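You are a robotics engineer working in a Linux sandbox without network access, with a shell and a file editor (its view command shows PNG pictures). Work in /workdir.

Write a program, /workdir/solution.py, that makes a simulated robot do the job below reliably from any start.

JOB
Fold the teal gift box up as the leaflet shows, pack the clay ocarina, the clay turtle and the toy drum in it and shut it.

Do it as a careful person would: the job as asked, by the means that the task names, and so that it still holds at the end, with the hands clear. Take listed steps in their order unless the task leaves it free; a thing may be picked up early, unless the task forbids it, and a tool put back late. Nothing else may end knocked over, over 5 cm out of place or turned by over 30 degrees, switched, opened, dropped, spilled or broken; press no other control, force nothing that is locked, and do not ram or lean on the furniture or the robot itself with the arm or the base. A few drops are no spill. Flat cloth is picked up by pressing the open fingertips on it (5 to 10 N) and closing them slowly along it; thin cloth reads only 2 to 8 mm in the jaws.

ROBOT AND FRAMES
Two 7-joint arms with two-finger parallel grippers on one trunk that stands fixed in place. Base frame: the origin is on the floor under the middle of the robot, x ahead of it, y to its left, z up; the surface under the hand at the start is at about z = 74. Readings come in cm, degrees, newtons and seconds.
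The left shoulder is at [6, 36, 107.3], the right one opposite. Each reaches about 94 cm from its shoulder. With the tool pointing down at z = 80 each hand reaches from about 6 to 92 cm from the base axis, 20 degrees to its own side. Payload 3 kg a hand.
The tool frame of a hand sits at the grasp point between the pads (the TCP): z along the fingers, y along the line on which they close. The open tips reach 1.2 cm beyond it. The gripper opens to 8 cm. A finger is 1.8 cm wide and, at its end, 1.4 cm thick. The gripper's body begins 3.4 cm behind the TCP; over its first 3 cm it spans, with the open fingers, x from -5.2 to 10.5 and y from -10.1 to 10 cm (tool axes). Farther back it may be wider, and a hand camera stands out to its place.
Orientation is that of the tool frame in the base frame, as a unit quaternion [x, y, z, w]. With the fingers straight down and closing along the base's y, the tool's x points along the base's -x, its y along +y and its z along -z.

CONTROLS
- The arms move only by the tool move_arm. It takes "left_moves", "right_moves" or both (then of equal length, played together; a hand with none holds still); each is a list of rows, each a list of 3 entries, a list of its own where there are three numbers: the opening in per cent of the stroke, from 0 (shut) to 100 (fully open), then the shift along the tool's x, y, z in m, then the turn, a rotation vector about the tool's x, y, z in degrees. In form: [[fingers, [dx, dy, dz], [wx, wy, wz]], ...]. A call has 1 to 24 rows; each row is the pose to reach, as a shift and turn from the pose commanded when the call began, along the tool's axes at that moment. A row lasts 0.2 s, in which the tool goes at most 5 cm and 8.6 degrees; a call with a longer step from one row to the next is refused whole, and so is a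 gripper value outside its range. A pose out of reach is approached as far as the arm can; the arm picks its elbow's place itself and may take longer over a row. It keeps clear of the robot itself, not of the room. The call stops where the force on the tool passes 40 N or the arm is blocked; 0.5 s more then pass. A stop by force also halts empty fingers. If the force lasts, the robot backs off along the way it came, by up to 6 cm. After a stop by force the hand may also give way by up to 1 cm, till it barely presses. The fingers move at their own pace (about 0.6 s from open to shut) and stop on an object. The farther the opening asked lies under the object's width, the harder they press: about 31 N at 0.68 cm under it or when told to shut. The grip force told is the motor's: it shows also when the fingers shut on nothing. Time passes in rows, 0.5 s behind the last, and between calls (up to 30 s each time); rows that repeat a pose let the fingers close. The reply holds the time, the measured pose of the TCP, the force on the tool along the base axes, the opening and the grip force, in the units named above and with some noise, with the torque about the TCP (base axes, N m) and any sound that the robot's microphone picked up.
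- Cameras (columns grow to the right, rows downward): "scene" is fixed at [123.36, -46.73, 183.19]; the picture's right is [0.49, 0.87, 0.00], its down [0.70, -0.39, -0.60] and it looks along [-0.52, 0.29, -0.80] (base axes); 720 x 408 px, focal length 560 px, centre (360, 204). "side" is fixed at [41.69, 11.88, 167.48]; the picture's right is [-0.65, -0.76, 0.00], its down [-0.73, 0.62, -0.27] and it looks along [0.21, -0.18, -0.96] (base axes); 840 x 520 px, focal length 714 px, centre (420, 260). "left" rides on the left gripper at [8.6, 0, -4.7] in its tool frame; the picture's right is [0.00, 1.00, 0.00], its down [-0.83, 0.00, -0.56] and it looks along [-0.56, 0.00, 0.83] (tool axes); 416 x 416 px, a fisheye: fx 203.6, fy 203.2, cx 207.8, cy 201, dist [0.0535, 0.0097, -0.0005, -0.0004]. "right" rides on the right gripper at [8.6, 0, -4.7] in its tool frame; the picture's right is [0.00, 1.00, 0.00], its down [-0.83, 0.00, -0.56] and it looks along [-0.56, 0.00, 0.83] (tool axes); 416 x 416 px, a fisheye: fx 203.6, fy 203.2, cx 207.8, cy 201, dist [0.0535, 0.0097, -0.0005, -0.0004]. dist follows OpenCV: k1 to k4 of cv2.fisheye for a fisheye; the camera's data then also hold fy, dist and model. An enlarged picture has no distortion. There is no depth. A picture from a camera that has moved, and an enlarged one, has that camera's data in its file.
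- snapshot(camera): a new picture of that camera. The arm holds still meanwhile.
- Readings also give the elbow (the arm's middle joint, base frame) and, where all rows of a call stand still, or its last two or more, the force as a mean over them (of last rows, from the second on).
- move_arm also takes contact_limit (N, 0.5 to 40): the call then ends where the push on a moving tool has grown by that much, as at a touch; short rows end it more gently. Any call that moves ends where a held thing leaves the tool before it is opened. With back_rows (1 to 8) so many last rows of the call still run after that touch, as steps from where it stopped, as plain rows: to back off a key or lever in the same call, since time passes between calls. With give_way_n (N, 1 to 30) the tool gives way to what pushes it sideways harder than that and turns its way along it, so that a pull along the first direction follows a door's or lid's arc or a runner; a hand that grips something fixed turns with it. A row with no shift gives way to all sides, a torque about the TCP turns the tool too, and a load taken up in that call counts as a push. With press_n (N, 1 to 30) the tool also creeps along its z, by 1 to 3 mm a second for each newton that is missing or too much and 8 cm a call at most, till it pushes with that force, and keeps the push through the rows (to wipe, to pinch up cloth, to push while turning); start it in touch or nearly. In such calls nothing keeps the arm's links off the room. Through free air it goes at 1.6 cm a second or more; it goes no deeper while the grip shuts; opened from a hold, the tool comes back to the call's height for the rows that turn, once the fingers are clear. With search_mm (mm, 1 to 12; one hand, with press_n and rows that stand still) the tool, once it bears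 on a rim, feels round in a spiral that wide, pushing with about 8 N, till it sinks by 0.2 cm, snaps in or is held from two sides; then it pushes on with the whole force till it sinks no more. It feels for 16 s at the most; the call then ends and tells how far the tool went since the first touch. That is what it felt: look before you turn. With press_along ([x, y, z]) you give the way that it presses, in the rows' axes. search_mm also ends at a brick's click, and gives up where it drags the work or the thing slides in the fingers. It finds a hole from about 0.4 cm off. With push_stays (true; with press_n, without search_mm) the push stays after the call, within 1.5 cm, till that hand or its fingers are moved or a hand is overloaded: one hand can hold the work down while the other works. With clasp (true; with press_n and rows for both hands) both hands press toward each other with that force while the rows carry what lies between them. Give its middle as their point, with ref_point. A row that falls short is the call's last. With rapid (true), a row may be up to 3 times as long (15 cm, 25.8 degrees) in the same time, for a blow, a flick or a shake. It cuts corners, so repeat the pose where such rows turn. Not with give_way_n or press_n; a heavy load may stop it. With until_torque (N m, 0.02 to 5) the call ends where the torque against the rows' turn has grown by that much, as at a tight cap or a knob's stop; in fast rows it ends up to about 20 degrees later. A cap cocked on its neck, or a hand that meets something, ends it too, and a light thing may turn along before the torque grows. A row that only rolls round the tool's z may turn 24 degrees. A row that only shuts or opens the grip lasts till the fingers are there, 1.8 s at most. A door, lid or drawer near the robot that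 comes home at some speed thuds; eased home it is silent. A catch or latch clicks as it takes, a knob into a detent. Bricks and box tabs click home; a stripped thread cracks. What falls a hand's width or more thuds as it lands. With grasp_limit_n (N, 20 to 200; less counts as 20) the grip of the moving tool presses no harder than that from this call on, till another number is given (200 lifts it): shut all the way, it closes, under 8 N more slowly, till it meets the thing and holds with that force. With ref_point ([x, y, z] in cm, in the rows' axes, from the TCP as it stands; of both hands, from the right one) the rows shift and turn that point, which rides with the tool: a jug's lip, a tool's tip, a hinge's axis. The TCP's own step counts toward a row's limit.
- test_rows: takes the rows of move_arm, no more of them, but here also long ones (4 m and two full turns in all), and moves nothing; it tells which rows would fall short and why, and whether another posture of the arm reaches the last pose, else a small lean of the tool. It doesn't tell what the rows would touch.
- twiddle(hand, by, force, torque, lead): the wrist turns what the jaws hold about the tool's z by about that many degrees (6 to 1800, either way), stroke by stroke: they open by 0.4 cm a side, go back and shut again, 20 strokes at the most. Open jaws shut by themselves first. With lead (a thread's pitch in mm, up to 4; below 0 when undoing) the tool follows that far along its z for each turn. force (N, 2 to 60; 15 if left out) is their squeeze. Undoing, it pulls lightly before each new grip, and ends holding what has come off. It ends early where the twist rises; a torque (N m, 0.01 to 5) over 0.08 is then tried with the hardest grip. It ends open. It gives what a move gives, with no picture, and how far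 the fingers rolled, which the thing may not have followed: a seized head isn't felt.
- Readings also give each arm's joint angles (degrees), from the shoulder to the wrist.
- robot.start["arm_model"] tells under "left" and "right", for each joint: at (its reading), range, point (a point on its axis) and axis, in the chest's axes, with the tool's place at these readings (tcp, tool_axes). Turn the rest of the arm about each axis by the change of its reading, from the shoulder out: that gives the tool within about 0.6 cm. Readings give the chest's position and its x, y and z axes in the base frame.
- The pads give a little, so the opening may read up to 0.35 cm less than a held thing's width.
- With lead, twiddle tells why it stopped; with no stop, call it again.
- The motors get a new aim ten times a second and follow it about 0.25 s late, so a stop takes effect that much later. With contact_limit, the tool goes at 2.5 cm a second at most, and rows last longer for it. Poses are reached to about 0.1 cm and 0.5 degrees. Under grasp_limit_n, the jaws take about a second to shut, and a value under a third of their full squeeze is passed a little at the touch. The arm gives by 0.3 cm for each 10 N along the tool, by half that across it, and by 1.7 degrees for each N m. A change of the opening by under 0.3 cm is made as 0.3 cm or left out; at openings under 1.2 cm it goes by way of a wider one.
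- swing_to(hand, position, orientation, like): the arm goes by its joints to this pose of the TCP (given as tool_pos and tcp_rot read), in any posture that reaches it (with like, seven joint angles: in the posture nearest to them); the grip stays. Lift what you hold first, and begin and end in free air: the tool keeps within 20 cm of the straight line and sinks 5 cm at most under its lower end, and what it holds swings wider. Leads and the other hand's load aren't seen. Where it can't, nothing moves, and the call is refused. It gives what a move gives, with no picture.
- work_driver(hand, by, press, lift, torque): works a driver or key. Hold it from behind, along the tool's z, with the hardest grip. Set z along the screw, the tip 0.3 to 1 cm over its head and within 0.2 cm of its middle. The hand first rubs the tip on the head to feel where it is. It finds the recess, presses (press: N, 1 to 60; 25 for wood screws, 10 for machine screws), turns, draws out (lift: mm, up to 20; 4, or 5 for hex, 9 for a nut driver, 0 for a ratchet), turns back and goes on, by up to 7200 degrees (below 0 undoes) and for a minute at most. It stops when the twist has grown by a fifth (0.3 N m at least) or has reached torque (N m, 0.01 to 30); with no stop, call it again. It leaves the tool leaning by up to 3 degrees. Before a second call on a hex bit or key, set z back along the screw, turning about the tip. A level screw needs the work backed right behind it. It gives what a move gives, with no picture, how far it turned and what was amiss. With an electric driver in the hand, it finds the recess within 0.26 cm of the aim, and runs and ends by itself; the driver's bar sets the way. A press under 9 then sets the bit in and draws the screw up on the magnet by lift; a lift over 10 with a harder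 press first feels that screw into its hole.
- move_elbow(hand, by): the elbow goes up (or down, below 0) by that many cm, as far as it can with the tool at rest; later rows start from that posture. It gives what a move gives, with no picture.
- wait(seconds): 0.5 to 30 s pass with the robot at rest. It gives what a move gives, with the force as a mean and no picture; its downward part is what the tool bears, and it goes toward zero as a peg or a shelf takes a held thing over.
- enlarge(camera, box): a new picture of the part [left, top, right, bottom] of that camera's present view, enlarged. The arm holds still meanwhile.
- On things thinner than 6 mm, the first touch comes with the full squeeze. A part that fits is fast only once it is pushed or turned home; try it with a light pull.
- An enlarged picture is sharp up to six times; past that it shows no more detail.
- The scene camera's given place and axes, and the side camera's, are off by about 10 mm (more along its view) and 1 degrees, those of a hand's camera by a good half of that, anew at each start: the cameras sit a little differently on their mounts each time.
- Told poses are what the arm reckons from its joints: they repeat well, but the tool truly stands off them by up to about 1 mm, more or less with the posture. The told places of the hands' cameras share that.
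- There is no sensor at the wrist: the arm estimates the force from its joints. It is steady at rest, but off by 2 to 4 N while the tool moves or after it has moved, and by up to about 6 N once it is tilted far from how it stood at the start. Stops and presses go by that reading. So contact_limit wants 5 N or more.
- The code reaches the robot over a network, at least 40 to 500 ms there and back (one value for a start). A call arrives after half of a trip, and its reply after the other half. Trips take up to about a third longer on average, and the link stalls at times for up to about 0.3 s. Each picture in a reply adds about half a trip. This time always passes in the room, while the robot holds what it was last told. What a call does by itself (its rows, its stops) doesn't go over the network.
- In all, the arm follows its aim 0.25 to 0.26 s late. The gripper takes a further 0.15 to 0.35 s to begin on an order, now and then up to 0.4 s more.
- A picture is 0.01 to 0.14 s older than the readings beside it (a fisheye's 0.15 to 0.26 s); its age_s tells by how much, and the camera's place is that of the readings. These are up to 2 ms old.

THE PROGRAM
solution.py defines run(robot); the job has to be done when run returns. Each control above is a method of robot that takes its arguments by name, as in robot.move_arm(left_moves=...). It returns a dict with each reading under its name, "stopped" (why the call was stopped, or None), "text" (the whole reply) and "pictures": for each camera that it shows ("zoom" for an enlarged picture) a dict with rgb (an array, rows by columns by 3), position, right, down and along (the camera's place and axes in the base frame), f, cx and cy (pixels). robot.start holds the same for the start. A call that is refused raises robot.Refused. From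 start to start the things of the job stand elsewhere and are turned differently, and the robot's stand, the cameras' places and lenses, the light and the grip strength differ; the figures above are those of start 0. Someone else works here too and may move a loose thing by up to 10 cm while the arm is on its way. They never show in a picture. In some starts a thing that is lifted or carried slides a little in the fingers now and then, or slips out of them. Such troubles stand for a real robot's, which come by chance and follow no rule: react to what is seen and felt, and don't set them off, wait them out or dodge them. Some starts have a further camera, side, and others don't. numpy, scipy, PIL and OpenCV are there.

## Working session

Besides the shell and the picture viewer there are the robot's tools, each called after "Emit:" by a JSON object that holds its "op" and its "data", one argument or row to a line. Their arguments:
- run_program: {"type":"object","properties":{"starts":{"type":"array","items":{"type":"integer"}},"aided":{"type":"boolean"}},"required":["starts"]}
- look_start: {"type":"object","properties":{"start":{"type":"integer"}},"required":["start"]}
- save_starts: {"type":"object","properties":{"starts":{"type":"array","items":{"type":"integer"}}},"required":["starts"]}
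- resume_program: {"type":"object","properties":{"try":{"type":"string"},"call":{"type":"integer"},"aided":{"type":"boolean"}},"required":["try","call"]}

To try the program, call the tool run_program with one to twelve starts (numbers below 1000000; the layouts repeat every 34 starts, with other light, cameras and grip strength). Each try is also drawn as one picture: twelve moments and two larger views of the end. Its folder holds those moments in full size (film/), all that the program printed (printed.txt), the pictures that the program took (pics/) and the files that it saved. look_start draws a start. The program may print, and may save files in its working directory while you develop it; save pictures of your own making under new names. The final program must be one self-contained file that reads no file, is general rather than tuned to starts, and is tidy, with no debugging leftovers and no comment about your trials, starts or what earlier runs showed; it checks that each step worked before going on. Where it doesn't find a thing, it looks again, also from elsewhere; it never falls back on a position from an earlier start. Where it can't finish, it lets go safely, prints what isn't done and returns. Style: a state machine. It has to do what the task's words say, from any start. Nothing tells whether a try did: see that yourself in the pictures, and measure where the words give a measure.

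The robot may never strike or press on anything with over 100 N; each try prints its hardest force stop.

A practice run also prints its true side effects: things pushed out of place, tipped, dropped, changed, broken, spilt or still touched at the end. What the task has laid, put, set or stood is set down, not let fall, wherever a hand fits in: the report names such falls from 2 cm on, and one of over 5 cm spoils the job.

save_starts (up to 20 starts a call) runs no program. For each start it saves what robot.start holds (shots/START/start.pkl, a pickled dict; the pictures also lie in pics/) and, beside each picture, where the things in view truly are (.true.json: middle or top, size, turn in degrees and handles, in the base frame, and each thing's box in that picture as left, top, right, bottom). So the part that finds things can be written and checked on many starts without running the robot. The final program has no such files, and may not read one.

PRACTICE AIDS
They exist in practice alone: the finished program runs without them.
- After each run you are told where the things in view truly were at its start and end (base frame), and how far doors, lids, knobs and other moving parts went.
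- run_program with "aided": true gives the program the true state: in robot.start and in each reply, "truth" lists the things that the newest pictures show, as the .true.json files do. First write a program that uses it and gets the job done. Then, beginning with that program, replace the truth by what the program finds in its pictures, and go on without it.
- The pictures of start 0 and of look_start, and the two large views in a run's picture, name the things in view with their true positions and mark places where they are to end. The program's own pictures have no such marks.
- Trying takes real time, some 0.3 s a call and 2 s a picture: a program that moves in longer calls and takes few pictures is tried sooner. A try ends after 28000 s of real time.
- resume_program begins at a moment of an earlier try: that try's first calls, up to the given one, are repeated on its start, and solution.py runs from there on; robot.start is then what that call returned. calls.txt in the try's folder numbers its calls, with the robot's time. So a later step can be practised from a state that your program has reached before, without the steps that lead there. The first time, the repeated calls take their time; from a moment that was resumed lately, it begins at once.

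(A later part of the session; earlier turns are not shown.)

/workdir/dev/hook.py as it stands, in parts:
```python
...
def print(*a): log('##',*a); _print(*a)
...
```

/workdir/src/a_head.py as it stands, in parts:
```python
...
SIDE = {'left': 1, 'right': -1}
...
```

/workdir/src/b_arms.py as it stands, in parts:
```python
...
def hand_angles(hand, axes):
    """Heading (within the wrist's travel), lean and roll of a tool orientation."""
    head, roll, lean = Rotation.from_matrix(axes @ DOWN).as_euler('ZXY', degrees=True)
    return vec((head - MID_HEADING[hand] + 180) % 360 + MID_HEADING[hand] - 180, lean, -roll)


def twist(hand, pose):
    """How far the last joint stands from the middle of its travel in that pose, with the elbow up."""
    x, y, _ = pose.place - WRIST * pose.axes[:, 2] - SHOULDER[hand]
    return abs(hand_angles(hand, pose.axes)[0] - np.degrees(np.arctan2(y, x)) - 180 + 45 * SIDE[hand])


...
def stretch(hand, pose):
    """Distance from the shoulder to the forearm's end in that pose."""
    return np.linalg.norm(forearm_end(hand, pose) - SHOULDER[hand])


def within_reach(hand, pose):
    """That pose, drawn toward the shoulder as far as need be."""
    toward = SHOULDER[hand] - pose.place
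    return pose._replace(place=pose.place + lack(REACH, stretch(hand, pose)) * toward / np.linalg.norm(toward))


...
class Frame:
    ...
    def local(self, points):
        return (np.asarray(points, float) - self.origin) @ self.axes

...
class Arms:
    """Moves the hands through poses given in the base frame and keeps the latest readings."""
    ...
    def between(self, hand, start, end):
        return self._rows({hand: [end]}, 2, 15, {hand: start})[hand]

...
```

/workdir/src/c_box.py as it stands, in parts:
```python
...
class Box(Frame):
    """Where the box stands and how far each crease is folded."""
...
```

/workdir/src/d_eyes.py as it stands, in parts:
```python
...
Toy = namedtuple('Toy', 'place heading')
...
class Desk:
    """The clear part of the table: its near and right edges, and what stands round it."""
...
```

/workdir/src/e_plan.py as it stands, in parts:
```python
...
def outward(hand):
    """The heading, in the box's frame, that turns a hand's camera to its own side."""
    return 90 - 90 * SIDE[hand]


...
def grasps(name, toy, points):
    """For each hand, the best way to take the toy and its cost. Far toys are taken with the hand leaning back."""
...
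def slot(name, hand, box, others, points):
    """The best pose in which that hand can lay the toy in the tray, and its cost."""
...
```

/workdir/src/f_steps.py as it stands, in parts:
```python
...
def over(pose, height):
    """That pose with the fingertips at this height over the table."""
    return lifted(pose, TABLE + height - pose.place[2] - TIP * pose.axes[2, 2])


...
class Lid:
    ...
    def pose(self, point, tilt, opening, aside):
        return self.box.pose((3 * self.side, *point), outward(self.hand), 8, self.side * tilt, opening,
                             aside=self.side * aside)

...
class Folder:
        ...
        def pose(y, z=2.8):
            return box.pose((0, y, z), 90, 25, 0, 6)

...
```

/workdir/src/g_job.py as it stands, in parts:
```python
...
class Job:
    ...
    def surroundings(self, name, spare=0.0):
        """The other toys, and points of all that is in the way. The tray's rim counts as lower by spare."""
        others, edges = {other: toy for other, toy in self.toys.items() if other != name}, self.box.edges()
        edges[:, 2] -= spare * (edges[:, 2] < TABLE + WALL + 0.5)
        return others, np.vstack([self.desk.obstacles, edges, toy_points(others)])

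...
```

Emit:
{"op": "resume_program", "data": {
  "try": "145_start285",
  "call": 285,
  "aided": true
}}

```text
start 285: the program ran to its end; ended at 909 s after 87 calls; force stops 0; side effects: none; picture: runs/147_start285/film.png
truly, at the start (base frame, cm): teal gift box middle [59.4, -13.5, 74.1], turned 119.0 degrees; clay ocarina middle [81.0, 2.2, 75.1], turned -158.0 degrees; teal gift box inside top [59.2, -13.5, 74.3], turned 119.0 degrees; clay turtle middle [57.2, 5.9, 75.1], turned -14.0 degrees; toy drum middle [41.5, 2.3, 75.1], turned -47.0 degrees; leaflet middle [54.8, 28.2, 87.3], turned -3.0 degrees; teal gift box left back ear middle [55.8, -27.1, 74.1], turned to 0.0 degrees (shut 90.0, open 0.0); teal gift box left side middle [64.3, -22.4, 74.1], turned to -0.0 degrees (shut 90.0, open 0.0); teal gift box left lid wing middle [46.9, -30.7, 74.1], turned to 0.0 degrees (shut 90.0, open 0.0); teal gift box back wall middle [50.9, -18.2, 74.1], turned to -0.0 degrees (shut 90.0, open 0.0); teal gift box right front ear middle [63.0, 0.2, 74.1], turned to -0.0 degrees (shut 90.0, open 0.0); teal gift box right side middle [54.5, -4.5, 74.1], turned to -0.0 degrees (shut 90.0, open 0.0); teal gift box lid middle [42.8, -22.6, 74.1], turned to -0.0 degrees (shut 90.0, open 0.0); teal gift box left front ear middle [72.8, -17.7, 74.1], turned to -0.0 degrees (shut 90.0, open 0.0); teal gift box right back ear middle [46.0, -9.2, 74.1], turned to 0.0 degrees (shut 90.0, open 0.0); teal gift box front wall middle [67.9, -8.8, 74.1], turned to -0.0 degrees (shut 90.0, open 0.0)
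truly, at the end (base frame, cm): teal gift box middle [61.4, -16.7, 74.1], turned 89.0 degrees; clay ocarina middle [60.0, -20.1, 75.4], turned -91.0 degrees; teal gift box inside top [61.2, -16.7, 74.3], turned 89.0 degrees; clay turtle middle [60.1, -14.0, 75.4], turned -70.0 degrees; toy drum middle [64.3, -15.9, 75.4], turned -80.0 degrees; teal gift box left lid wing middle [44.2, -23.5, 81.3], turned to 93.7 degrees (shut 90.0, open 0.0); teal gift box right lid wing middle [44.5, -9.3, 81.3], turned to 92.4 degrees (shut 90.0, open 0.0); teal gift box lid flap middle [37.3, -16.3, 84.5], turned to 48.3 degrees (shut 90.0, open 0.0); teal gift box left back ear middle [54.4, -21.3, 76.6], turned to 87.6 degrees (shut 90.0, open 0.0); teal gift box right back ear middle [54.5, -11.7, 76.8], turned to 87.7 degrees (shut 90.0, open 0.0); teal gift box left side middle [61.3, -24.3, 76.7], turned to 91.2 degrees (shut 90.0, open 0.0); teal gift box right side middle [61.5, -9.0, 76.7], turned to 88.8 degrees (shut 90.0, open 0.0); teal gift box lid middle [43.7, -16.4, 79.5], turned to -0.4 degrees (shut 90.0, open 0.0); teal gift box back wall middle [51.9, -16.5, 75.3], turned to 27.0 degrees (shut 90.0, open 0.0); teal gift box wall top middle [68.2, -16.9, 79.3], turned to 81.6 degrees (shut 90.0, open 0.0); teal gift box left front ear middle [68.1, -21.5, 76.6], turned to 89.6 degrees (shut 90.0, open 0.0)
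truly, parts that move: teal gift box left back ear turns from 90 (shut) to 0 (open) degrees: 0 at the start, -48.2 to 165.5 on the way, 87.6 at the end; teal gift box left side turns from 90 (shut) to 0 (open) degrees: -0 at the start, -0 to 152.7 on the way, 91.2 at the end; teal gift box left lid wing turns from 90 (shut) to 0 (open) degrees: 0 at the start, 0 to 172 on the way, 93.7 at the end; teal gift box back wall turns from 90 (shut) to 0 (open) degrees: -0 at the start, -0.5 to 89.4 on the way, 27 at the end; teal gift box right front ear turns from 90 (shut) to 0 (open) degrees: -0 at the start, -40.6 to 161.6 on the way, 89.6 at the end; teal gift box right side turns from 90 (shut) to 0 (open) degrees: -0 at the start, -0 to 150.6 on the way, 88.8 at the end; teal gift box lid turns from 90 (shut) to 0 (open) degrees: -0 at the start, -0.7 to 11 on the way, -0.4 at the end; teal gift box left front ear turns from 90 (shut) to 0 (open) degrees: -0 at the start, -48.2 to 161.5 on the way, 89.6 at the end
Trouble with pack: the clay ocarina has slipped out
Trouble with pack: the clay turtle was held by its ends only, and has been drawn clear for a better grip
The box is folded, packed and shut.
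```

```bash
cd /workdir; cp dev/final_v6.py solution.py; head -26 runs/146_start295/log.txt | cut -c1-330; echo; cut -c1-215 runs/147_start285/log.txt | head -75
```

```text
STATE pack call 294 t609
  295 t611 stand_aside/send  R(-23.21 18.14 35.01|2 0 0|8.0)  q [13.7, 15.1, 21.4, 105.8, -6.2, 60.1, -53.2] [3.7, -23.9, -3.3, 138.7, -1.6, 65.0, -88.3]
  296 t615 pick_up/send  L(14.41 -11.47 12.10|-1 1 0|7.4) fw=90 iw=95 rfe=90 q [8.7, 51.5, 22.4, 80.7, -42.5, 32.1, -138.2] [3.7, -23.8, -3.2, 138.5, -1.7, 65.2, -88.2]
  297 t616 swing left [8.7, 51.5, 22.4, 80.7, -42.5, 32.1, -138.2] [35.0, 49.0, -10.8, 83.3, 1.7, 25.4, -162.4] 
  298 t618 pick_up/send  L(14.52 -11.55 9.08|-0 1 -1|7.4)  q [34.8, 52.3, -10.7, 82.2, 0.9, 23.2, -161.4] [3.7, -23.8, -3.3, 138.5, -1.7, 65.2, -88.2]
  300 t620 pick_up/send  L(14.04 -13.98 3.44|-0 1 0|7.4)  q [32.3, 63.8, -9.2, 69.5, 0.3, 24.3, -161.0] [3.7, -23.8, -3.3, 138.5, -1.7, 65.2, -88.2]
  301 t622 touch/send  L(13.80 -15.04 0.88|-1 1 1|7.4)  q [31.2, 69.8, -8.6, 61.9, 0.0, 25.7, -160.7] [3.7, -23.8, -3.3, 138.5, -1.7, 65.2, -88.2]
  302 t624 grip/send  L(13.78 -15.05 0.89|-2 1 1|4.5)  q [31.3, 69.7, -8.6, 61.9, 0.0, 25.7, -160.7] [3.7, -23.8, -3.3, 138.5, -1.7, 65.2, -88.2]
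  303 t628 lay_in/send  L(6.42 -5.71 8.68|-0 1 -1|4.5) MOVED ocarina -9.1 -7.5  q [41.1, 79.8, -22.2, 23.8, 10.6, 82.8, -65.2] [3.7, -23.8, -3.3, 138.5, -1.7, 65.2, -88.2] left hand out of reach, approached as far as the arm can: row 18 (row 18: the arm is stretched; short by 0.5 cm and 3.0 degrees)
## Trouble with pack: the left hand fell short of its pose
  304 t630 touch/send*  L(6.44 -5.61 6.05|1 -0 -0|4.2)  q [39.9, 81.0, -16.2, 24.7, 4.9, 80.1, -63.5] [3.7, -23.8, -3.3, 138.5, -1.7, 65.2, -88.2]
  305 t632 free/send  L(6.57 -5.60 6.14|-1 -0 -1|5.2) MOVED ocarina -4.8 -4.5  q [39.2, 82.9, -15.9, 21.0, 4.6, 81.8, -63.4] [3.7, -23.8, -3.3, 138.5, -1.7, 65.2, -88.2]
  306 t633 free/send  L(6.49 -5.73 9.10|1 1 -2|5.2)  q [40.6, 74.8, -15.2, 31.8, 3.4, 79.3, -63.9] [3.7, -23.8, -3.3, 138.5, -1.7, 65.2, -88.2]
  307 t634 free/send  R(-23.22 18.14 38.03|1 0 0|8.0)  q [40.6, 74.6, -15.2, 32.1, 3.4, 79.1, -63.9] [3.8, -24.8, -3.3, 134.9, -1.7, 69.8, -88.2]
  308 t636 rise/send  L(8.85 -4.43 16.33|-0 0 -1|5.2) R(-23.21 18.16 38.01|1 1 0|8.0)  q [43.5, 55.9, -16.1, 56.3, 1.9, 73.6, -65.8] [3.8, -24.8, -3.3, 134.9, -1.7, 69.8, -88.2]
  309 t638 views_from/send  L(14.85 9.12 28.01|0 -0 -1|8.0) R(-15.06 8.96 27.98|1 -0 0|8.0)  q [48.1, 14.3, -15.7, 106.1, 4.3, 60.2, -59.6] [7.4, -2.4, 1.4, 127.4, -0.1, 55.0, -80.1]
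  310 t639 swing left [48.1, 14.3, -15.7, 106.1, 4.3, 60.2, -59.6] [19.2, 14.3, 15.4, 106.1, -4.6, 60.1, -54.4] 
  311 t641 swing right [7.4, -2.4, 1.4, 127.4, -0.1, 55.0, -80.1] [-9.5, -2.7, 18.3, 127.5, 0.9, 55.0, -80.7] 
LOOK 313 (66.3 -13.2 89.2) mis 0.044 cpu 0.1 err 0.02 -0.08 0.2 bw=26/26 l=-1/-1 f=47/46 lw=96/92 rw=93/92
TOYS tur(25.3 3.9)e0.5 dru(13.7 25.8)e0.1 oca(2.3 -1.2)e0.4
STATE pack call 313 t641
  314 t644 stand_aside/send  L(49.00 19.14 34.88|0 0 -1|8.0)  q [3.2, -23.8, -3.1, 138.6, -0.9, 65.4, -89.3] [-9.4, -2.6, 18.2, 127.5, 0.9, 55.0, -81.1]
  315 t647 pick_up/send  R(25.42 4.06 12.64|-0 0 1|7.3)  q [3.2, -23.6, -3.0, 138.5, -1.0, 65.4, -89.0] [22.1, 50.9, 26.2, 74.8, -23.3, 59.5, -66.0]
     resync right 0.28 0.0
  316 t648 pick_up/send  R(25.20 3.93 9.39|0 -0 1|7.3)  q [3.2, -23.6, -3.0, 138.5, -1.1, 65.4, -89.1] [22.4, 53.7, 25.3, 74.7, -24.1, 56.9, -65.8]
  318 t650 pick_up/send  R(25.09 3.91 3.14|1 -0 2|7.3)  q [3.2, -23.6, -3.0, 138.5, -1.1, 65.4, -89.1] [23.7, 59.8, 23.4, 72.9, -25.5, 52.3, -65.5]

STATE pack call 285 t715
  286 t717 stand_aside/send  R(-19.47 13.04 35.01|-0 -1 -1|8.0) iw=98 q [19.0, 11.8, 21.0, 110.0, -5.1, 59.2, -48.8] [2.3, -23.6, -2.2, 138.4, -0.5, 65.2, -89.4]
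  287 t721 pick_up/send  L(17.76 -15.05 11.58|-0 3 -1|7.1) fw=90 q [20.4, 48.7, 10.7, 82.6, -54.1, 34.9, -98.7] [2.3, -23.6, -2.2, 138.4, -0.6, 65.3, -89.4]
  288 t723 swing left [20.4, 48.7, 10.7, 82.6, -54.1, 34.9, -98.7] [47.8, 50.6, -24.3, 86.1, -12.3, 24.6, -120.5] 
  289 t725 pick_up/send  L(17.70 -15.06 8.57|1 3 1|7.1)  q [47.4, 54.1, -23.9, 84.6, -12.7, 22.8, -118.9] [2.3, -23.6, -2.2, 138.4, -0.6, 65.3, -89.4]
  291 t728 pick_up/send  L(18.54 -18.21 3.35|0 3 0|7.1)  q [42.1, 64.3, -21.4, 72.9, -12.0, 23.3, -119.9] [2.3, -23.6, -2.2, 138.4, -0.6, 65.3, -89.4]
  292 t730 touch/send  L(18.91 -19.59 0.93|2 2 -0|7.1)  q [39.6, 69.7, -20.3, 65.9, -11.7, 24.4, -120.4] [2.3, -23.6, -2.2, 138.4, -0.6, 65.3, -89.4]
  293 t733 grip/send  L(18.89 -19.58 0.95|2 2 -0|4.4)  q [39.7, 69.7, -20.3, 66.0, -11.7, 24.4, -120.4] [2.3, -23.6, -2.2, 138.4, -0.6, 65.3, -89.4]
  294 t736 lay_in/send*  L(13.61 -14.13 9.09|0 1 -0|2.0) MOVED ocarina -6.6 -5.2 rfe=90 q [47.2, 60.5, -21.7, 65.7, -5.0, 47.6, -106.1] [2.3, -23.6, -2.2, 138.4, -0.6, 65.3, -89.4] stopped in row 8 (left hand): the 
  295 t738 send/send  L(-2.11 1.56 9.07|-2 0 0|0.0)  q [55.6, 57.4, -15.7, 65.1, 15.1, 59.2, -51.6] [2.3, -23.6, -2.2, 138.4, -0.6, 65.3, -89.4]
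## Trouble with pack: the clay ocarina has slipped out
  296 t740 free/send  L(-2.15 1.59 12.08|0 1 -0|0.0)  q [56.7, 55.0, -17.5, 65.1, 16.0, 61.9, -52.2] [2.3, -23.6, -2.2, 138.4, -0.6, 65.3, -89.4]
  297 t742 free/send  R(-19.49 13.04 38.04|0 1 1|8.0)  q [56.6, 55.1, -17.5, 65.1, 16.0, 61.9, -52.2] [2.4, -24.7, -2.3, 134.8, -0.7, 69.9, -89.3]
  298 t743 rise/send  L(-1.11 1.64 16.03|-1 0 1|0.0) R(-19.48 13.05 38.02|-1 0 0|8.0)  q [56.7, 50.1, -17.8, 67.9, 14.9, 63.9, -52.6] [2.4, -24.6, -2.2, 134.8, -0.7, 69.9, -89.3]
  299 t745 views_from/send  L(14.98 8.80 27.98|-0 -1 -2|8.0) R(-14.99 8.75 28.03|-0 -1 1|8.0)  q [62.5, 12.1, -25.1, 110.1, 5.8, 59.1, -56.1] [4.7, -11.3, 0.7, 137.3, 0.5, 54.1, -84.3]
  300 t748 swing left [62.5, 12.1, -25.1, 110.1, 5.8, 59.1, -56.1] [23.8, 11.4, 15.9, 110.1, -3.9, 59.1, -49.6] 
  301 t749 swing right [4.7, -11.2, 0.7, 137.2, 0.5, 54.1, -84.3] [-14.5, -11.9, 19.3, 137.2, 5.2, 54.3, -88.0] 
LOOK 303 (61.4 -16.7 89.2) mis 0.039 cpu 0.1 err -0.01 -0.01 0.2 bw=25/27 l=2/-0 f=48/48 lw=97/92 rw=94/94
TOYS tur(31.7 9.1)e0.6 dru(18.7 20.2)e0.0 oca(13.6 -12.8)e0.3
STATE pack call 303 t749
  304 t754 stand_aside/send  L(52.56 14.27 34.92|-1 -2 1|8.0)  q [6.2, -23.9, -5.8, 138.6, -2.3, 65.3, -88.2] [-14.4, -11.9, 19.2, 137.2, 5.2, 54.3, -87.9]
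  305 t758 pick_up/send  R(13.54 -12.97 12.42|1 2 0|7.3)  q [6.2, -23.7, -5.7, 138.5, -2.4, 65.3, -87.9] [7.1, 55.0, 28.6, 68.7, -26.8, 62.3, -168.7]
  306 t760 pick_up/send  R(13.49 -13.02 9.41|0 -1 0|7.3)  q [6.2, -23.7, -5.7, 138.5, -2.4, 65.3, -87.9] [7.5, 57.6, 27.8, 68.4, -27.5, 60.0, -168.5]
  308 t763 pick_up/send  R(13.47 -13.00 3.19|-1 0 1|7.3)  q [6.2, -23.7, -5.7, 138.5, -2.4, 65.3, -87.9] [8.8, 63.9, 26.1, 66.0, -28.9, 56.0, -168.2]
  309 t765 touch/send  R(13.47 -13.02 0.44|0 0 2|7.3)  q [6.2, -23.8, -5.7, 138.5, -2.4, 65.3, -87.9] [9.5, 67.2, 25.3, 64.0, -29.4, 54.5, -168.3]
  310 t768 grip/send  R(13.46 -13.02 0.44|-0 0 1|4.4)  q [6.2, -23.7, -5.7, 138.5, -2.4, 65.3, -87.9] [9.5, 67.1, 25.3, 64.1, -29.4, 54.5, -168.3]
  311 t774 lay_in/send  R(5.24 -5.98 7.51|-1 -0 -0|4.4) MOVED ocarina -6.9 -8.6  q [6.2, -23.7, -5.7, 138.5, -2.4, 65.3, -87.9] [18.5, 38.1, 3.5, 101.2, -3.8, 40.7, -37.1]
  312 t779 lay_in/send  R(-3.48 1.45 7.43|1 2 1|4.4) MOVED ocarina -7.6 -8.6  q [6.2, -23.7, -5.7, 138.5, -2.4, 65.3, -87.9] [44.3, 28.4, -26.7, 123.8, 22.6, 32.6, 91.8]
  313 t782 lay_in/send  R(-3.48 1.46 2.15|-0 1 1|4.4)  q [6.2, -23.7, -5.7, 138.5, -2.4, 65.3, -87.9] [40.6, 35.2, -22.1, 121.9, 27.2, 27.5, 88.5]
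  314 t784 touch/send*  R(-3.48 1.42 0.70|-0 -1 2|4.4)  q [6.2, -23.7, -5.7, 138.5, -2.4, 65.3, -87.9] [39.6, 37.2, -20.7, 121.3, 28.4, 25.6, 87.6]
  315 t787 lay_in/send  R(-3.46 1.40 0.75|0 -0 2|5.3)  q [6.2, -23.7, -5.7, 138.5, -2.4, 65.3, -87.9] [39.6, 37.2, -20.7, 121.1, 28.5, 26.1, 87.9]
  316 t788 lay_in/send  R(-3.43 1.54 6.61|0 -0 1|5.3)  q [6.2, -23.7, -5.7, 138.5, -2.4, 65.3, -87.9] [43.4, 29.2, -25.7, 123.8, 23.5, 31.6, 91.5]
  317 t790 rise/send  L(52.49 14.17 34.89|-1 1 -1|8.0) R(-5.78 1.51 16.10|-1 -0 0|5.3)  q [6.2, -23.7, -5.7, 138.5, -2.4, 65.3, -87.9] [46.8, 16.4, -32.9, 125.7, 13.4, 41.0, 96.0]
  318 t796 views_from/send  L(14.96 8.82 27.91|0 1 0|8.0) R(-14.99 8.91 28.08|-1 -1 -0|7.7)  q [23.6, 11.5, 16.1, 110.1, -3.7, 59.2, -49.5] [41.9, -14.4, -35.3, 137.6, -10.5, 54.3, -75.7]
  319 t797 views_from/send  L(14.99 8.81 27.92|-0 1 0|8.0) R(-14.97 8.90 28.07|-1 -1 -0|7.7)  q [23.6, 11.5, 16.1, 110.1, -3.7, 59.1, -49.5] [41.9, -14.3, -35.3, 137.6, -10.4, 54.3, -75.6]
  320 t800 swing right [41.9, -14.3, -35.3, 137.6, -10.4, 54.3, -75.6] [-6.8, -11.4, 11.9, 137.2, 3.0, 54.1, -86.0] 
LOOK 322 (61.4 -16.7 89.1) mis 0.045 cpu 0.2 err 0.00 -0.01 0.1 bw=26/27 l=1/-0 f=49/48 lw=97/92 rw=95/94
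TOYS tur(31.7 9.1)e0.5 dru(18.6 20.2)e0.1 oca(-3.6 1.1)e0.3
STATE pack call 322 t800
  323 t805 stand_aside/send  L(52.42 14.26 34.90|-1 -1 0|8.0)  q [6.1, -23.6, -5.5, 138.3, -2.2, 65.6, -88.1] [-6.7, -11.4, 11.8, 137.2, 3.0, 54.2, -86.0]
  324 t808 pick_up/send  R(31.73 9.03 12.46|-0 -1 0|7.3)  q [6.1, -23.6, -5.5, 138.3, -2.2, 65.6, -88.1] [27.3, 41.0, 24.3, 91.9, -20.2, 51.4, -33.0]
  325 t810 pick_up/send  R(31.66 8.97 9.40|1 1 -0|7.3)  q [6.1, -23.6, -5.5, 138.3, -2.2, 65.6, -88.1] [28.0, 43.9, 23.2, 91.7, -21.3, 48.7, -32.4]
  327 t813 pick_up/send  R(31.26 9.01 3.18|0 -1 1|7.3)  q [6.1, -23.6, -5.5, 138.3, -2.2, 65.6, -88.1] [29.3, 49.9, 20.9, 91.0, -23.5, 43.4, -31.4]
  328 t815 touch/send  R(31.24 8.93 0.41|-0 -0 -0|7.3)  q [6.1, -23.6, -5.5, 138.3, -2.2, 65.6, -88.1] [30.0, 53.1, 19.9, 89.6, -24.3, 41.5, -31.1]
  329 t818 grip/send  R(31.22 8.92 0.42|-0 -1 1|5.4)  q [6.1, -23.6, -5.5, 138.3, -2.2, 65.6, -88.1] [29.9, 53.1, 20.0, 89.6, -24.4, 41.5, -31.6]
  330 t821 touch/send  R(27.18 8.90 0.57|1 -1 1|5.4) MOVED turtle -0.4 -4.0  q [6.1, -23.6, -5.5, 138.3, -2.2, 65.6, -88.1] [26.3, 48.8, 19.9, 97.9, -24.8, 37.6, -32.7]
## Trouble with pack: the clay turtle was held by its ends only, and has been drawn clear for a better grip
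  331 t822 touch/send  R(27.21 8.89 0.43|1 -0 1|5.4)  q [6.1, -23.6, -5.5, 138.3, -2.2, 65.6, -88.1] [26.4, 49.0, 19.8, 97.8, -24.8, 37.5, -32.7]
  332 t824 free/send  R(27.21 8.89 0.42|1 -0 1|6.4)  q [6.1, -23.6, -5.5, 138.3, -2.2, 65.6, -88.1] [26.4, 49.0, 19.8, 97.8, -24.8, 37.5, -32.7]
  333 t825 free/send  R(27.28 8.92 3.35|0 0 0|6.4)  q [6.1, -23.6, -5.5, 138.3, -2.2, 65.6, -88.1] [25.5, 45.5, 21.1, 99.1, -23.7, 39.7, -33.3]
  334 t828 free/send  L(52.44 14.24 37.89|-0 -1 -1|8.0)  q [6.2, -24.6, -5.4, 134.7, -2.2, 70.1, -88.0] [25.5, 45.5, 21.1, 99.1, -23.7, 39.7, -33.3]
  335 t829 rise/send  L(52.54 14.21 37.89|0 -1 -1|8.0) R(24.12 8.89 16.02|1 -0 -0|6.4)  q [6.2, -24.6, -5.5, 134.7, -2.2, 70.2, -88.1] [18.5, 29.0, 26.8, 106.3, -16.9, 48.4, -38.9]
  336 t833 views_from/send  L(15.01 8.79 27.90|1 -1 0|8.0) R(-15.03 8.71 28.03|-1 -1 0|8.0)  q [23.1, 11.6, 16.5, 110.1, -3.8, 59.1, -49.5] [-8.1, -11.6, 13.3, 137.4, 3.1, 53.7, -86.0]
LOOK 338 (61.4 -16.7 89.1) mis 0.040 cpu 0.2 err 0.01 0.01 0.1 bw=26/27 l=1/-0 f=49/48 lw=97/92 rw=94/94
TOYS dru(18.7 20.2)e0.1 oca(-3.7 1.2)e0.3 tur(27.5 9.4)e0.5
STATE pack call 338 t833
  339 t836 stand_aside/send  R(-19.52 13.18 34.99|0 -1 -0|8.0)  q [23.1, 11.5, 16.5, 110.1, -3.7, 59.1, -49.6] [-11.4, -24.5, 10.3, 138.8, 4.7, 64.9, -94.1]
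  340 t839 pick_up/send  L(26.83 8.58 12.44|-0 -0 1|7.3)  q [21.1, 19.0, 7.9, 123.2, -5.1, 46.1, -5.4] [-11.3, -24.4, 10.3, 138.8, 4.6, 64.9, -94.0]
  341 t841 swing left [21.1, 19.0, 7.9, 123.2, -5.1, 46.1, -5.4] [46.8, 19.8, -18.1, 123.0, 6.6, 46.4, -13.6] 
  342 t843 pick_up/send  L(26.76 8.49 9.52|-1 1 -0|7.3)  q [45.9, 23.4, -16.9, 122.9, 8.0, 43.0, -14.3] [-11.3, -24.4, 10.3, 138.7, 4.6, 64.9, -94.0]
  344 t846 pick_up/send  L(27.40 9.19 3.34|-2 -1 -0|7.3)  q [43.8, 30.3, -14.4, 123.7, 10.6, 35.4, -16.2] [-11.3, -24.4, 10.3, 138.7, 4.6, 64.9, -94.0]
  345 t848 touch/send  L(27.59 9.51 0.61|-1 -0 -0|7.3)  q [42.8, 33.6, -13.0, 123.4, 11.7, 32.3, -16.8] [-11.3, -24.4, 10.3, 138.7, 4.6, 64.9, -94.0]
  346 t851 grip/send  L(27.64 9.49 0.57|-0 1 -1|3.9)  q [42.7, 33.7, -13.0, 123.5, 11.7, 32.2, -16.9] [-11.3, -24.3, 10.3, 138.7, 4.6, 64.9, -94.0]
  347 t855 lay_in/send  L(3.21 1.62 7.97|1 1 -1|3.9) MOVED turtle 7.2 -24.8  q [44.5, 49.2, -2.5, 80.0, 2.6, 50.8, -49.6] [-11.3, -24.4, 10.3, 138.7, 4.6, 64.9, -94.0]
  348 t857 lay_in/send  L(3.17 1.63 2.75|1 1 1|3.9)  q [44.1, 54.7, -1.9, 78.3, 2.4, 46.8, -49.5] [-11.3, -24.3, 10.3, 138.7, 4.6, 64.9, -94.0]
  349 t860 touch/send*  L(3.09 1.60 0.93|-1 1 0|3.9)  q [43.9, 57.0, -1.7, 77.0, 2.3, 45.9, -49.4] [-11.3, -24.3, 10.3, 138.7, 4.6, 64.9, -94.0]
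  350 t862 lay_in/send  L(3.20 1.57 1.02|-0 -0 0|4.8)  q [43.9, 56.8, -1.7, 77.2, 2.3, 45.9, -49.5] [-11.3, -24.3, 10.3, 138.7, 4.6, 64.9, -94.0]
  351 t864 lay_in/send  L(3.18 1.57 7.04|0 0 -1|4.8)  q [43.7, 50.1, -1.5, 79.8, 1.7, 50.0, -49.2] [-11.3, -24.3, 10.3, 138.7, 4.6, 64.9, -94.0]
  352 t866 rise/send  L(5.45 1.69 15.94|-0 -1 -2|4.8) R(-19.47 13.12 35.00|0 -0 0|8.0)  q [42.2, 39.0, -1.2, 85.2, 1.2, 55.6, -50.3] [-11.3, -24.3, 10.3, 138.7, 4.6, 64.9, -94.0]
  353 t868 views_from/send  L(15.08 8.84 27.88|-0 1 0|8.0) R(-14.95 8.74 28.01|1 1 0|8.0)  q [39.9, 10.9, -1.3, 110.5, 0.3, 58.5, -52.5] [-9.6, -11.7, 14.8, 137.4, 3.5, 53.8, -86.2]
  354 t870 swing left [39.9, 10.9, -1.3, 110.5, 0.3, 58.5, -52.5] [24.0, 11.4, 15.6, 110.2, -3.6, 58.8, -49.9] 
LOOK 356 (61.4 -16.7 89.0) mis 0.045 cpu 0.2 err 0.05 -0.00 -0.0 bw=26/27 l=1/-0 f=48/48 lw=97/92 rw=94/94
TOYS dru(18.7 20.3)e0.0 oca(-3.6 1.1)e0.4 tur(3.2 1.6)e0.6
STATE pack call 356 t870
  357 t875 stand_aside/send  L(52.42 14.37 35.08|-0 0 1|8.0)  q [6.5, -23.8, -5.8, 138.3, -2.5, 65.5, -87.8] [-9.6, -11.7, 14.8, 137.4, 3.5, 53.8, -86.3]
```

```bash
cd /workdir/dev; python3 adopt.py 145_start291 303 pack; python3 adopt.py 145_start285 321 pack; grep -n "KINDS = " -A8 ../src/d_eyes.py; grep -n "def over\b\|def over(\|def lifted\|def stand_aside\|def send" -A9 ../src/f_steps.py; cat v1.py | head -20
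cat > g2.py <<'E'
from v1 import *
class J(Job):
    def __init__(s): pass
def load(run,call):
    st=pickle.load(open('/workdir/runs/%s/ck%03d.pkl'%(run,call),'rb'))
    j=J(); j.box=Box(*st['stand'],st['folds']); j.toys={n:Toy(*t) for n,t in st['toys'].items()}; j.desk=Desk.__new__(Desk); j.desk.__dict__.update(st['desk']); return j
A=Arms.__new__(Arms)
if __name__=='__main__':
  for run,call in (('145_start295',294),('145_start291',287),('145_start291',303),('145_start285',321)):
    j=load(run,call); name='clay ocarina'; others,points=j.surroundings(name); print(run,call,j.toys[name],j.box.local(j.toys[name].place))
    for h,(c,p) in grasps(name,j.toys[name],j.surroundings(name,1.5)[1]).items():
        sc,sp=slot(name,h,j.box,others,points)
        print(' ',h,round(c,2),p.place,hand_angles(h,p.axes),p.opening,'tw %.0f st %.1f'%(twist(h,p),stretch(h,p)),'| slot',round(sc,2),j.box.local(sp.place),hand_angles(h,sp.axes),'%.1f'%stretch(h,sp))
        v=within_reach(h,j.box.pose((15*SIDE[h],9,28),outward(h),opening=8)); above=p._replace(place=p.place-9*p.axes[:,2])
        print('    approach',np.array([stretch(h,q) for q in A.between(h,v,over(above,20))]).round(1))
        print('    carry',np.array([stretch(h,q) for q in A.between(h,over(p,8.5),over(sp,8.5))]).round(1))
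E
python3 g2.py; sed -n 286,318p ../runs/145_start291/calls.txt | paste -sd' '
```

```text
[ 61.16 -10.55  88.94] 0.038 {'back wall': 25, 'lid': 1, 'flap': 46, 'left wing': 95, 'right wing': 94} {'clay ocarina': array([ 18.99, -12.8 ]), 'clay turtle': array([17.93,  5.2 ]), 'toy drum': array([18.26, 12.67])}
[ 61.37 -16.72  89.15] 0.042 {'back wall': 27, 'lid': 0, 'flap': 49, 'left wing': 98, 'right wing': 94} {'clay ocarina': array([-4.48,  1.82]), 'clay turtle': array([31.59,  8.99]), 'toy drum': array([18.65, 20.14])}
153:KINDS = {
154-    'clay ocarina': Kind(((208, 260, 0.15), (198, 330, 0.06)), 1.2, 1.1, (2.55, 1.9), 2.7, (-3.4, 1.6)),
155-    'clay turtle': Kind(((70, 150, 0.15), (54, 140, 0.15)), 1.2, 1.0, (2.15, 1.8), 3.3, (2.9, 1.6)),
156-    'toy drum': Kind(None, 2.2, 0.0, (2.05, 2.05), 2.1, (-0.6, -2.9)),
157-}
158-
159-
160-def toy_masks(view, kind):
161-    """The pixels of that toy's colour, by more than one measure, since the light tints it. The drum's head is white."""
7:def lifted(pose, by):
8-    return pose._replace(place=pose.place + vec(0, 0, by))
9-
10-
11:def over(pose, height):
12-    """That pose with the fingertips at this height over the table."""
13-    return lifted(pose, TABLE + height - pose.place[2] - TIP * pose.axes[2, 2])
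14-
15-
16-class Crease:
17-    """One spot on a crease, with a panel of that length lying flat beyond it."""
18-
19-    def __init__(self, box, way, at, length, beside):
20-        self.box, self.way, self.at, self.length, self.beside = box, way, at, length, vec(*beside)
--
191:    def stand_aside(self, hand):
192-        self.arms.go(hand, Frame(0, 0).pose((48, 36 * SIDE[hand], 35), 180 - 90 * SIDE[hand], opening=8))
193-
194-    def fold_side(self, box, hand):
195-        """Folds a side far past upright, since it springs back, while the other hand holds the base."""
196-        other, crease = OTHER[hand], Crease(box, outward(hand), SIDE_AT, WALL, (0, 0))
197-        lean, last_lean = (17, 9) if box.folds[other + ' side'] < 14 else (10, 15)    # these keep the forearms apart
198-        holding = box.pose((3.8 * SIDE[other], 0, 0.3 + HALF_WIDTH * sind(lean)), outward(other), lean, 0, 4)
199-        flat = box.folds[hand + ' side'] < 14
200-        ready = crease.finger_back(WALL + 2, 12, 90) if flat else crease.finger_side(WALL + 1, 12, 9)
import pickle,sys,time,load
globals().update(load.load())
np.set_printoptions(precision=2,suppress=True,linewidth=200)
def views_of(d): return [View(h,d[k+h],d[k+h]['tool'][1]) for k in ('surveyz_','lookz_') for h in HANDS]
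def draw(v,box):
    im=cv2.resize(v.rgb[...,::-1].clip(0,255).astype(np.uint8),None,fx=2,fy=2)
    im[cv2.resize(v.unknown.astype(np.uint8),None,fx=2,fy=2)>0]//=2
    for n,p in v.skyline(box).items():
        for q in v.project(box.face(n,p,v.eye)): cv2.circle(im,tuple(np.round((q*2+0.5)*16).astype(int)),16,(0,0,255),-1,shift=4)
    return im
if __name__=='__main__':
  for s in sys.argv[1:]:
    d=pickle.load(open(f'/workdir/runs/036_start{s}/data.pkl','rb')); t=time.process_time()
    V=views_of(d); t1=time.process_time()
    c=search_box(V[:2],{}); m=[misfit(V[:2],b) for b in c]; b=c[np.argmin(m)]; t2=time.process_time()
    b2,mt=calibrate(V,b); T=d['truth']['teal gift box']; tr=vec(*T['centre'][:2],T['yaw'])
    e=lambda b:(b.stand-tr+180)%360-180
    g=np.concatenate([v.gaps(b2,v.skyline(b2)) for v in V])
    print(s,np.array(m),e(b),e(b2),'mis %.3f gap %.2f %.2f'%(misfit(V,b2),np.median(g),np.median(abs(g))),mt['left'],mt['right'],'t %.1f %.1f %.1f'%(t1-t,t2-t1,time.process_time()-t2))
  cv2.imwrite('/workdir/v/a.png',np.hstack([draw(V[1],b2),draw(V[2],b2)]))
145_start295 294 Toy(place=array([81.39,  0.67, 74.  ]), heading=np.float64(139.37844973687316)) [ 13.88 -14.84   0.  ]
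  left 3.0 [81.13  0.72 75.98] [-10.62 -24.    -0.  ] 7.2 tw 119 st 68.5 | slot 0.28 [-2.4  2.6  2. ] [179.31   0.    -0.  ] 69.3
    approach [57.2 58.5 59.6 60.5 61.1 61.5 61.8 62.1 62.3 62.7 63.3]
    carry [67.6 68.5 69.6 70.8 71.8 72.5 72.8 72.7 72.1 71.3 70.3 69.4 68.6]
  right 4.11 [81.13  0.72 75.98] [349.38 -24.    -0.  ] 7.2 tw 95 st 70.1 | slot 0.0 [-3.4  1.6  2. ] [89.31  0.   -0.  ] 54.1
    approach [47.4 48.5 49.7 50.8 51.9 53.  54.  55.1 56.1 57.1 58.1 59.1 60.1 61.1 62.  63.  64.  65.  66. ]
    carry [69.2 69.7 70.2 70.6 70.9 70.8 70.3 69.4 68.2 66.7 64.9 63.  61.  59.1 57.3 55.7 54.3 53.2]
145_start291 287 Toy(place=array([74.52,  1.56, 74.  ]), heading=np.float64(132.6731957276367)) [ 12.3  -13.17   0.  ]
  left 0.8 [74.52  1.56 75.7 ] [132.67   0.    -0.  ] 7.2 tw 24 st 68.7 | slot 0.0 [-3.4  1.6  2. ] [89.02  0.   -0.  ] 65.2
    approach [51.5 52.9 54.4 55.8 57.3 58.9 60.4 62.  63.6 65.2 66.8 68.5]
    carry [67.4 66.9 66.4 66.  65.6 65.3 65.  64.8 64.6 64.5 64.4]
  right 1.93 [74.52  1.56 75.7 ] [132.67   0.    -0.  ] 7.2 tw 121 st 70.2 | slot 0.0 [-3.4  1.6  2. ] [89.02  0.   -0.  ] 50.2
    approach [43.1 44.4 45.6 47.  48.3 49.7 51.2 52.6 54.1 55.6 57.1 58.7 60.2 61.8 63.4 65.  66.6 68.3 69.9]
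    carry [67.5 65.7 63.8 61.9 60.1 58.2 56.4 54.6 52.8 51.  49.1]
145_start291 303 Toy(place=array([74.3,  8.2, 74. ]), heading=np.float64(134.9990009897739)) [ 18.99 -12.8    0.  ]
  left 3.94 [74.43  8.08 75.91] [135. -16.  -0.] 7.2 tw 24 st 71.3 | slot 0.0 [-3.4  1.6  2. ] [88.94  0.   -0.  ] 65.2
    approach [51.6 53.2 54.8 56.4 58.2 60.  61.8 63.7 65.7 67.6 69.7 71.7 73.8]
    carry [69.9 69.1 68.4 67.7 67.1 66.5 66.  65.6 65.2 64.9 64.7 64.5 64.4 64.4]
  right 6.39 [74.39  7.87 76.01] [105. -32.  -0.] 7.2 tw 145 st 71.2 | slot 0.0 [-3.4  1.6  2. ] [88.94  0.   -0.  ] 50.1
    approach [43.3 45.  46.9 49.  51.1 53.3 55.5 57.7 59.8 61.7 63.5 65.  66.3 67.4 68.2 68.8 69.1 69.3 69.4 69.3]
    carry [68.4 66.7 65.1 63.4 61.8 60.3 58.8 57.3 55.8 54.4 53.1 51.7 50.4 49.1]
145_start285 321 Toy(place=array([ 59.49, -21.17,  74.3 ]), heading=np.float64(118.30288689590127)) [-4.48  1.82  0.3 ]
  left 8.43 [ 59.43 -21.11  76.12] [-46.7  -8.   -0. ] 7.2 tw 135 st 67.6 | slot 0.1 [-2.9  1.6  2. ] [89.15  0.   -0.  ] 69.3
    approach [55.1 56.4 57.6 58.7 59.7 60.7 61.6 62.5 63.5 64.6 65.7]
    carry [66.9 67.3 67.7 68.1 68.5 68.7 68.9 68.9 68.8 68.6]
  right 7.8 [ 59.49 -21.17  76.  ] [118.3   0.   -0. ] 7.2 tw 122 st 47.8 | slot 0.0 [-3.4  1.6  2. ] [89.15  0.   -0.  ] 48.3
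    approach [41.6 42.1 42.5 43.1 43.6 44.2 44.8 45.4 46.1 46.8 47.6]
    carry [47.  47.3]
286 674.5 s enlarge 287 675.0 s enlarge 288 677.1 s move_arm 289 679.5 s move_arm 290 681.1 s swing_to 291 682.7 s move_arm 292 683.0 s enlarge 293 685.4 s move_arm 294 687.7 s move_arm 295 691.7 s move_arm 296 693.0 s move_arm 297 694.5 s move_arm 298 696.6 s move_arm 299 699.8 s move_arm 300 701.5 s swing_to 301 703.0 s swing_to 302 703.2 s enlarge 303 703.7 s enlarge 304 705.8 s move_arm 305 708.3 s move_arm 306 709.5 s move_arm 307 710.7 s move_arm 308 712.0 s move_arm 309 716.1 s move_arm 310 718.6 s swing_to 311 718.9 s enlarge 312 719.4 s enlarge 313 722.3 s move_arm 314 724.8 s move_arm 315 727.0 s swing_to 316 728.6 s move_arm 317 728.9 s enlarge 318 731.3 s move_arm
```

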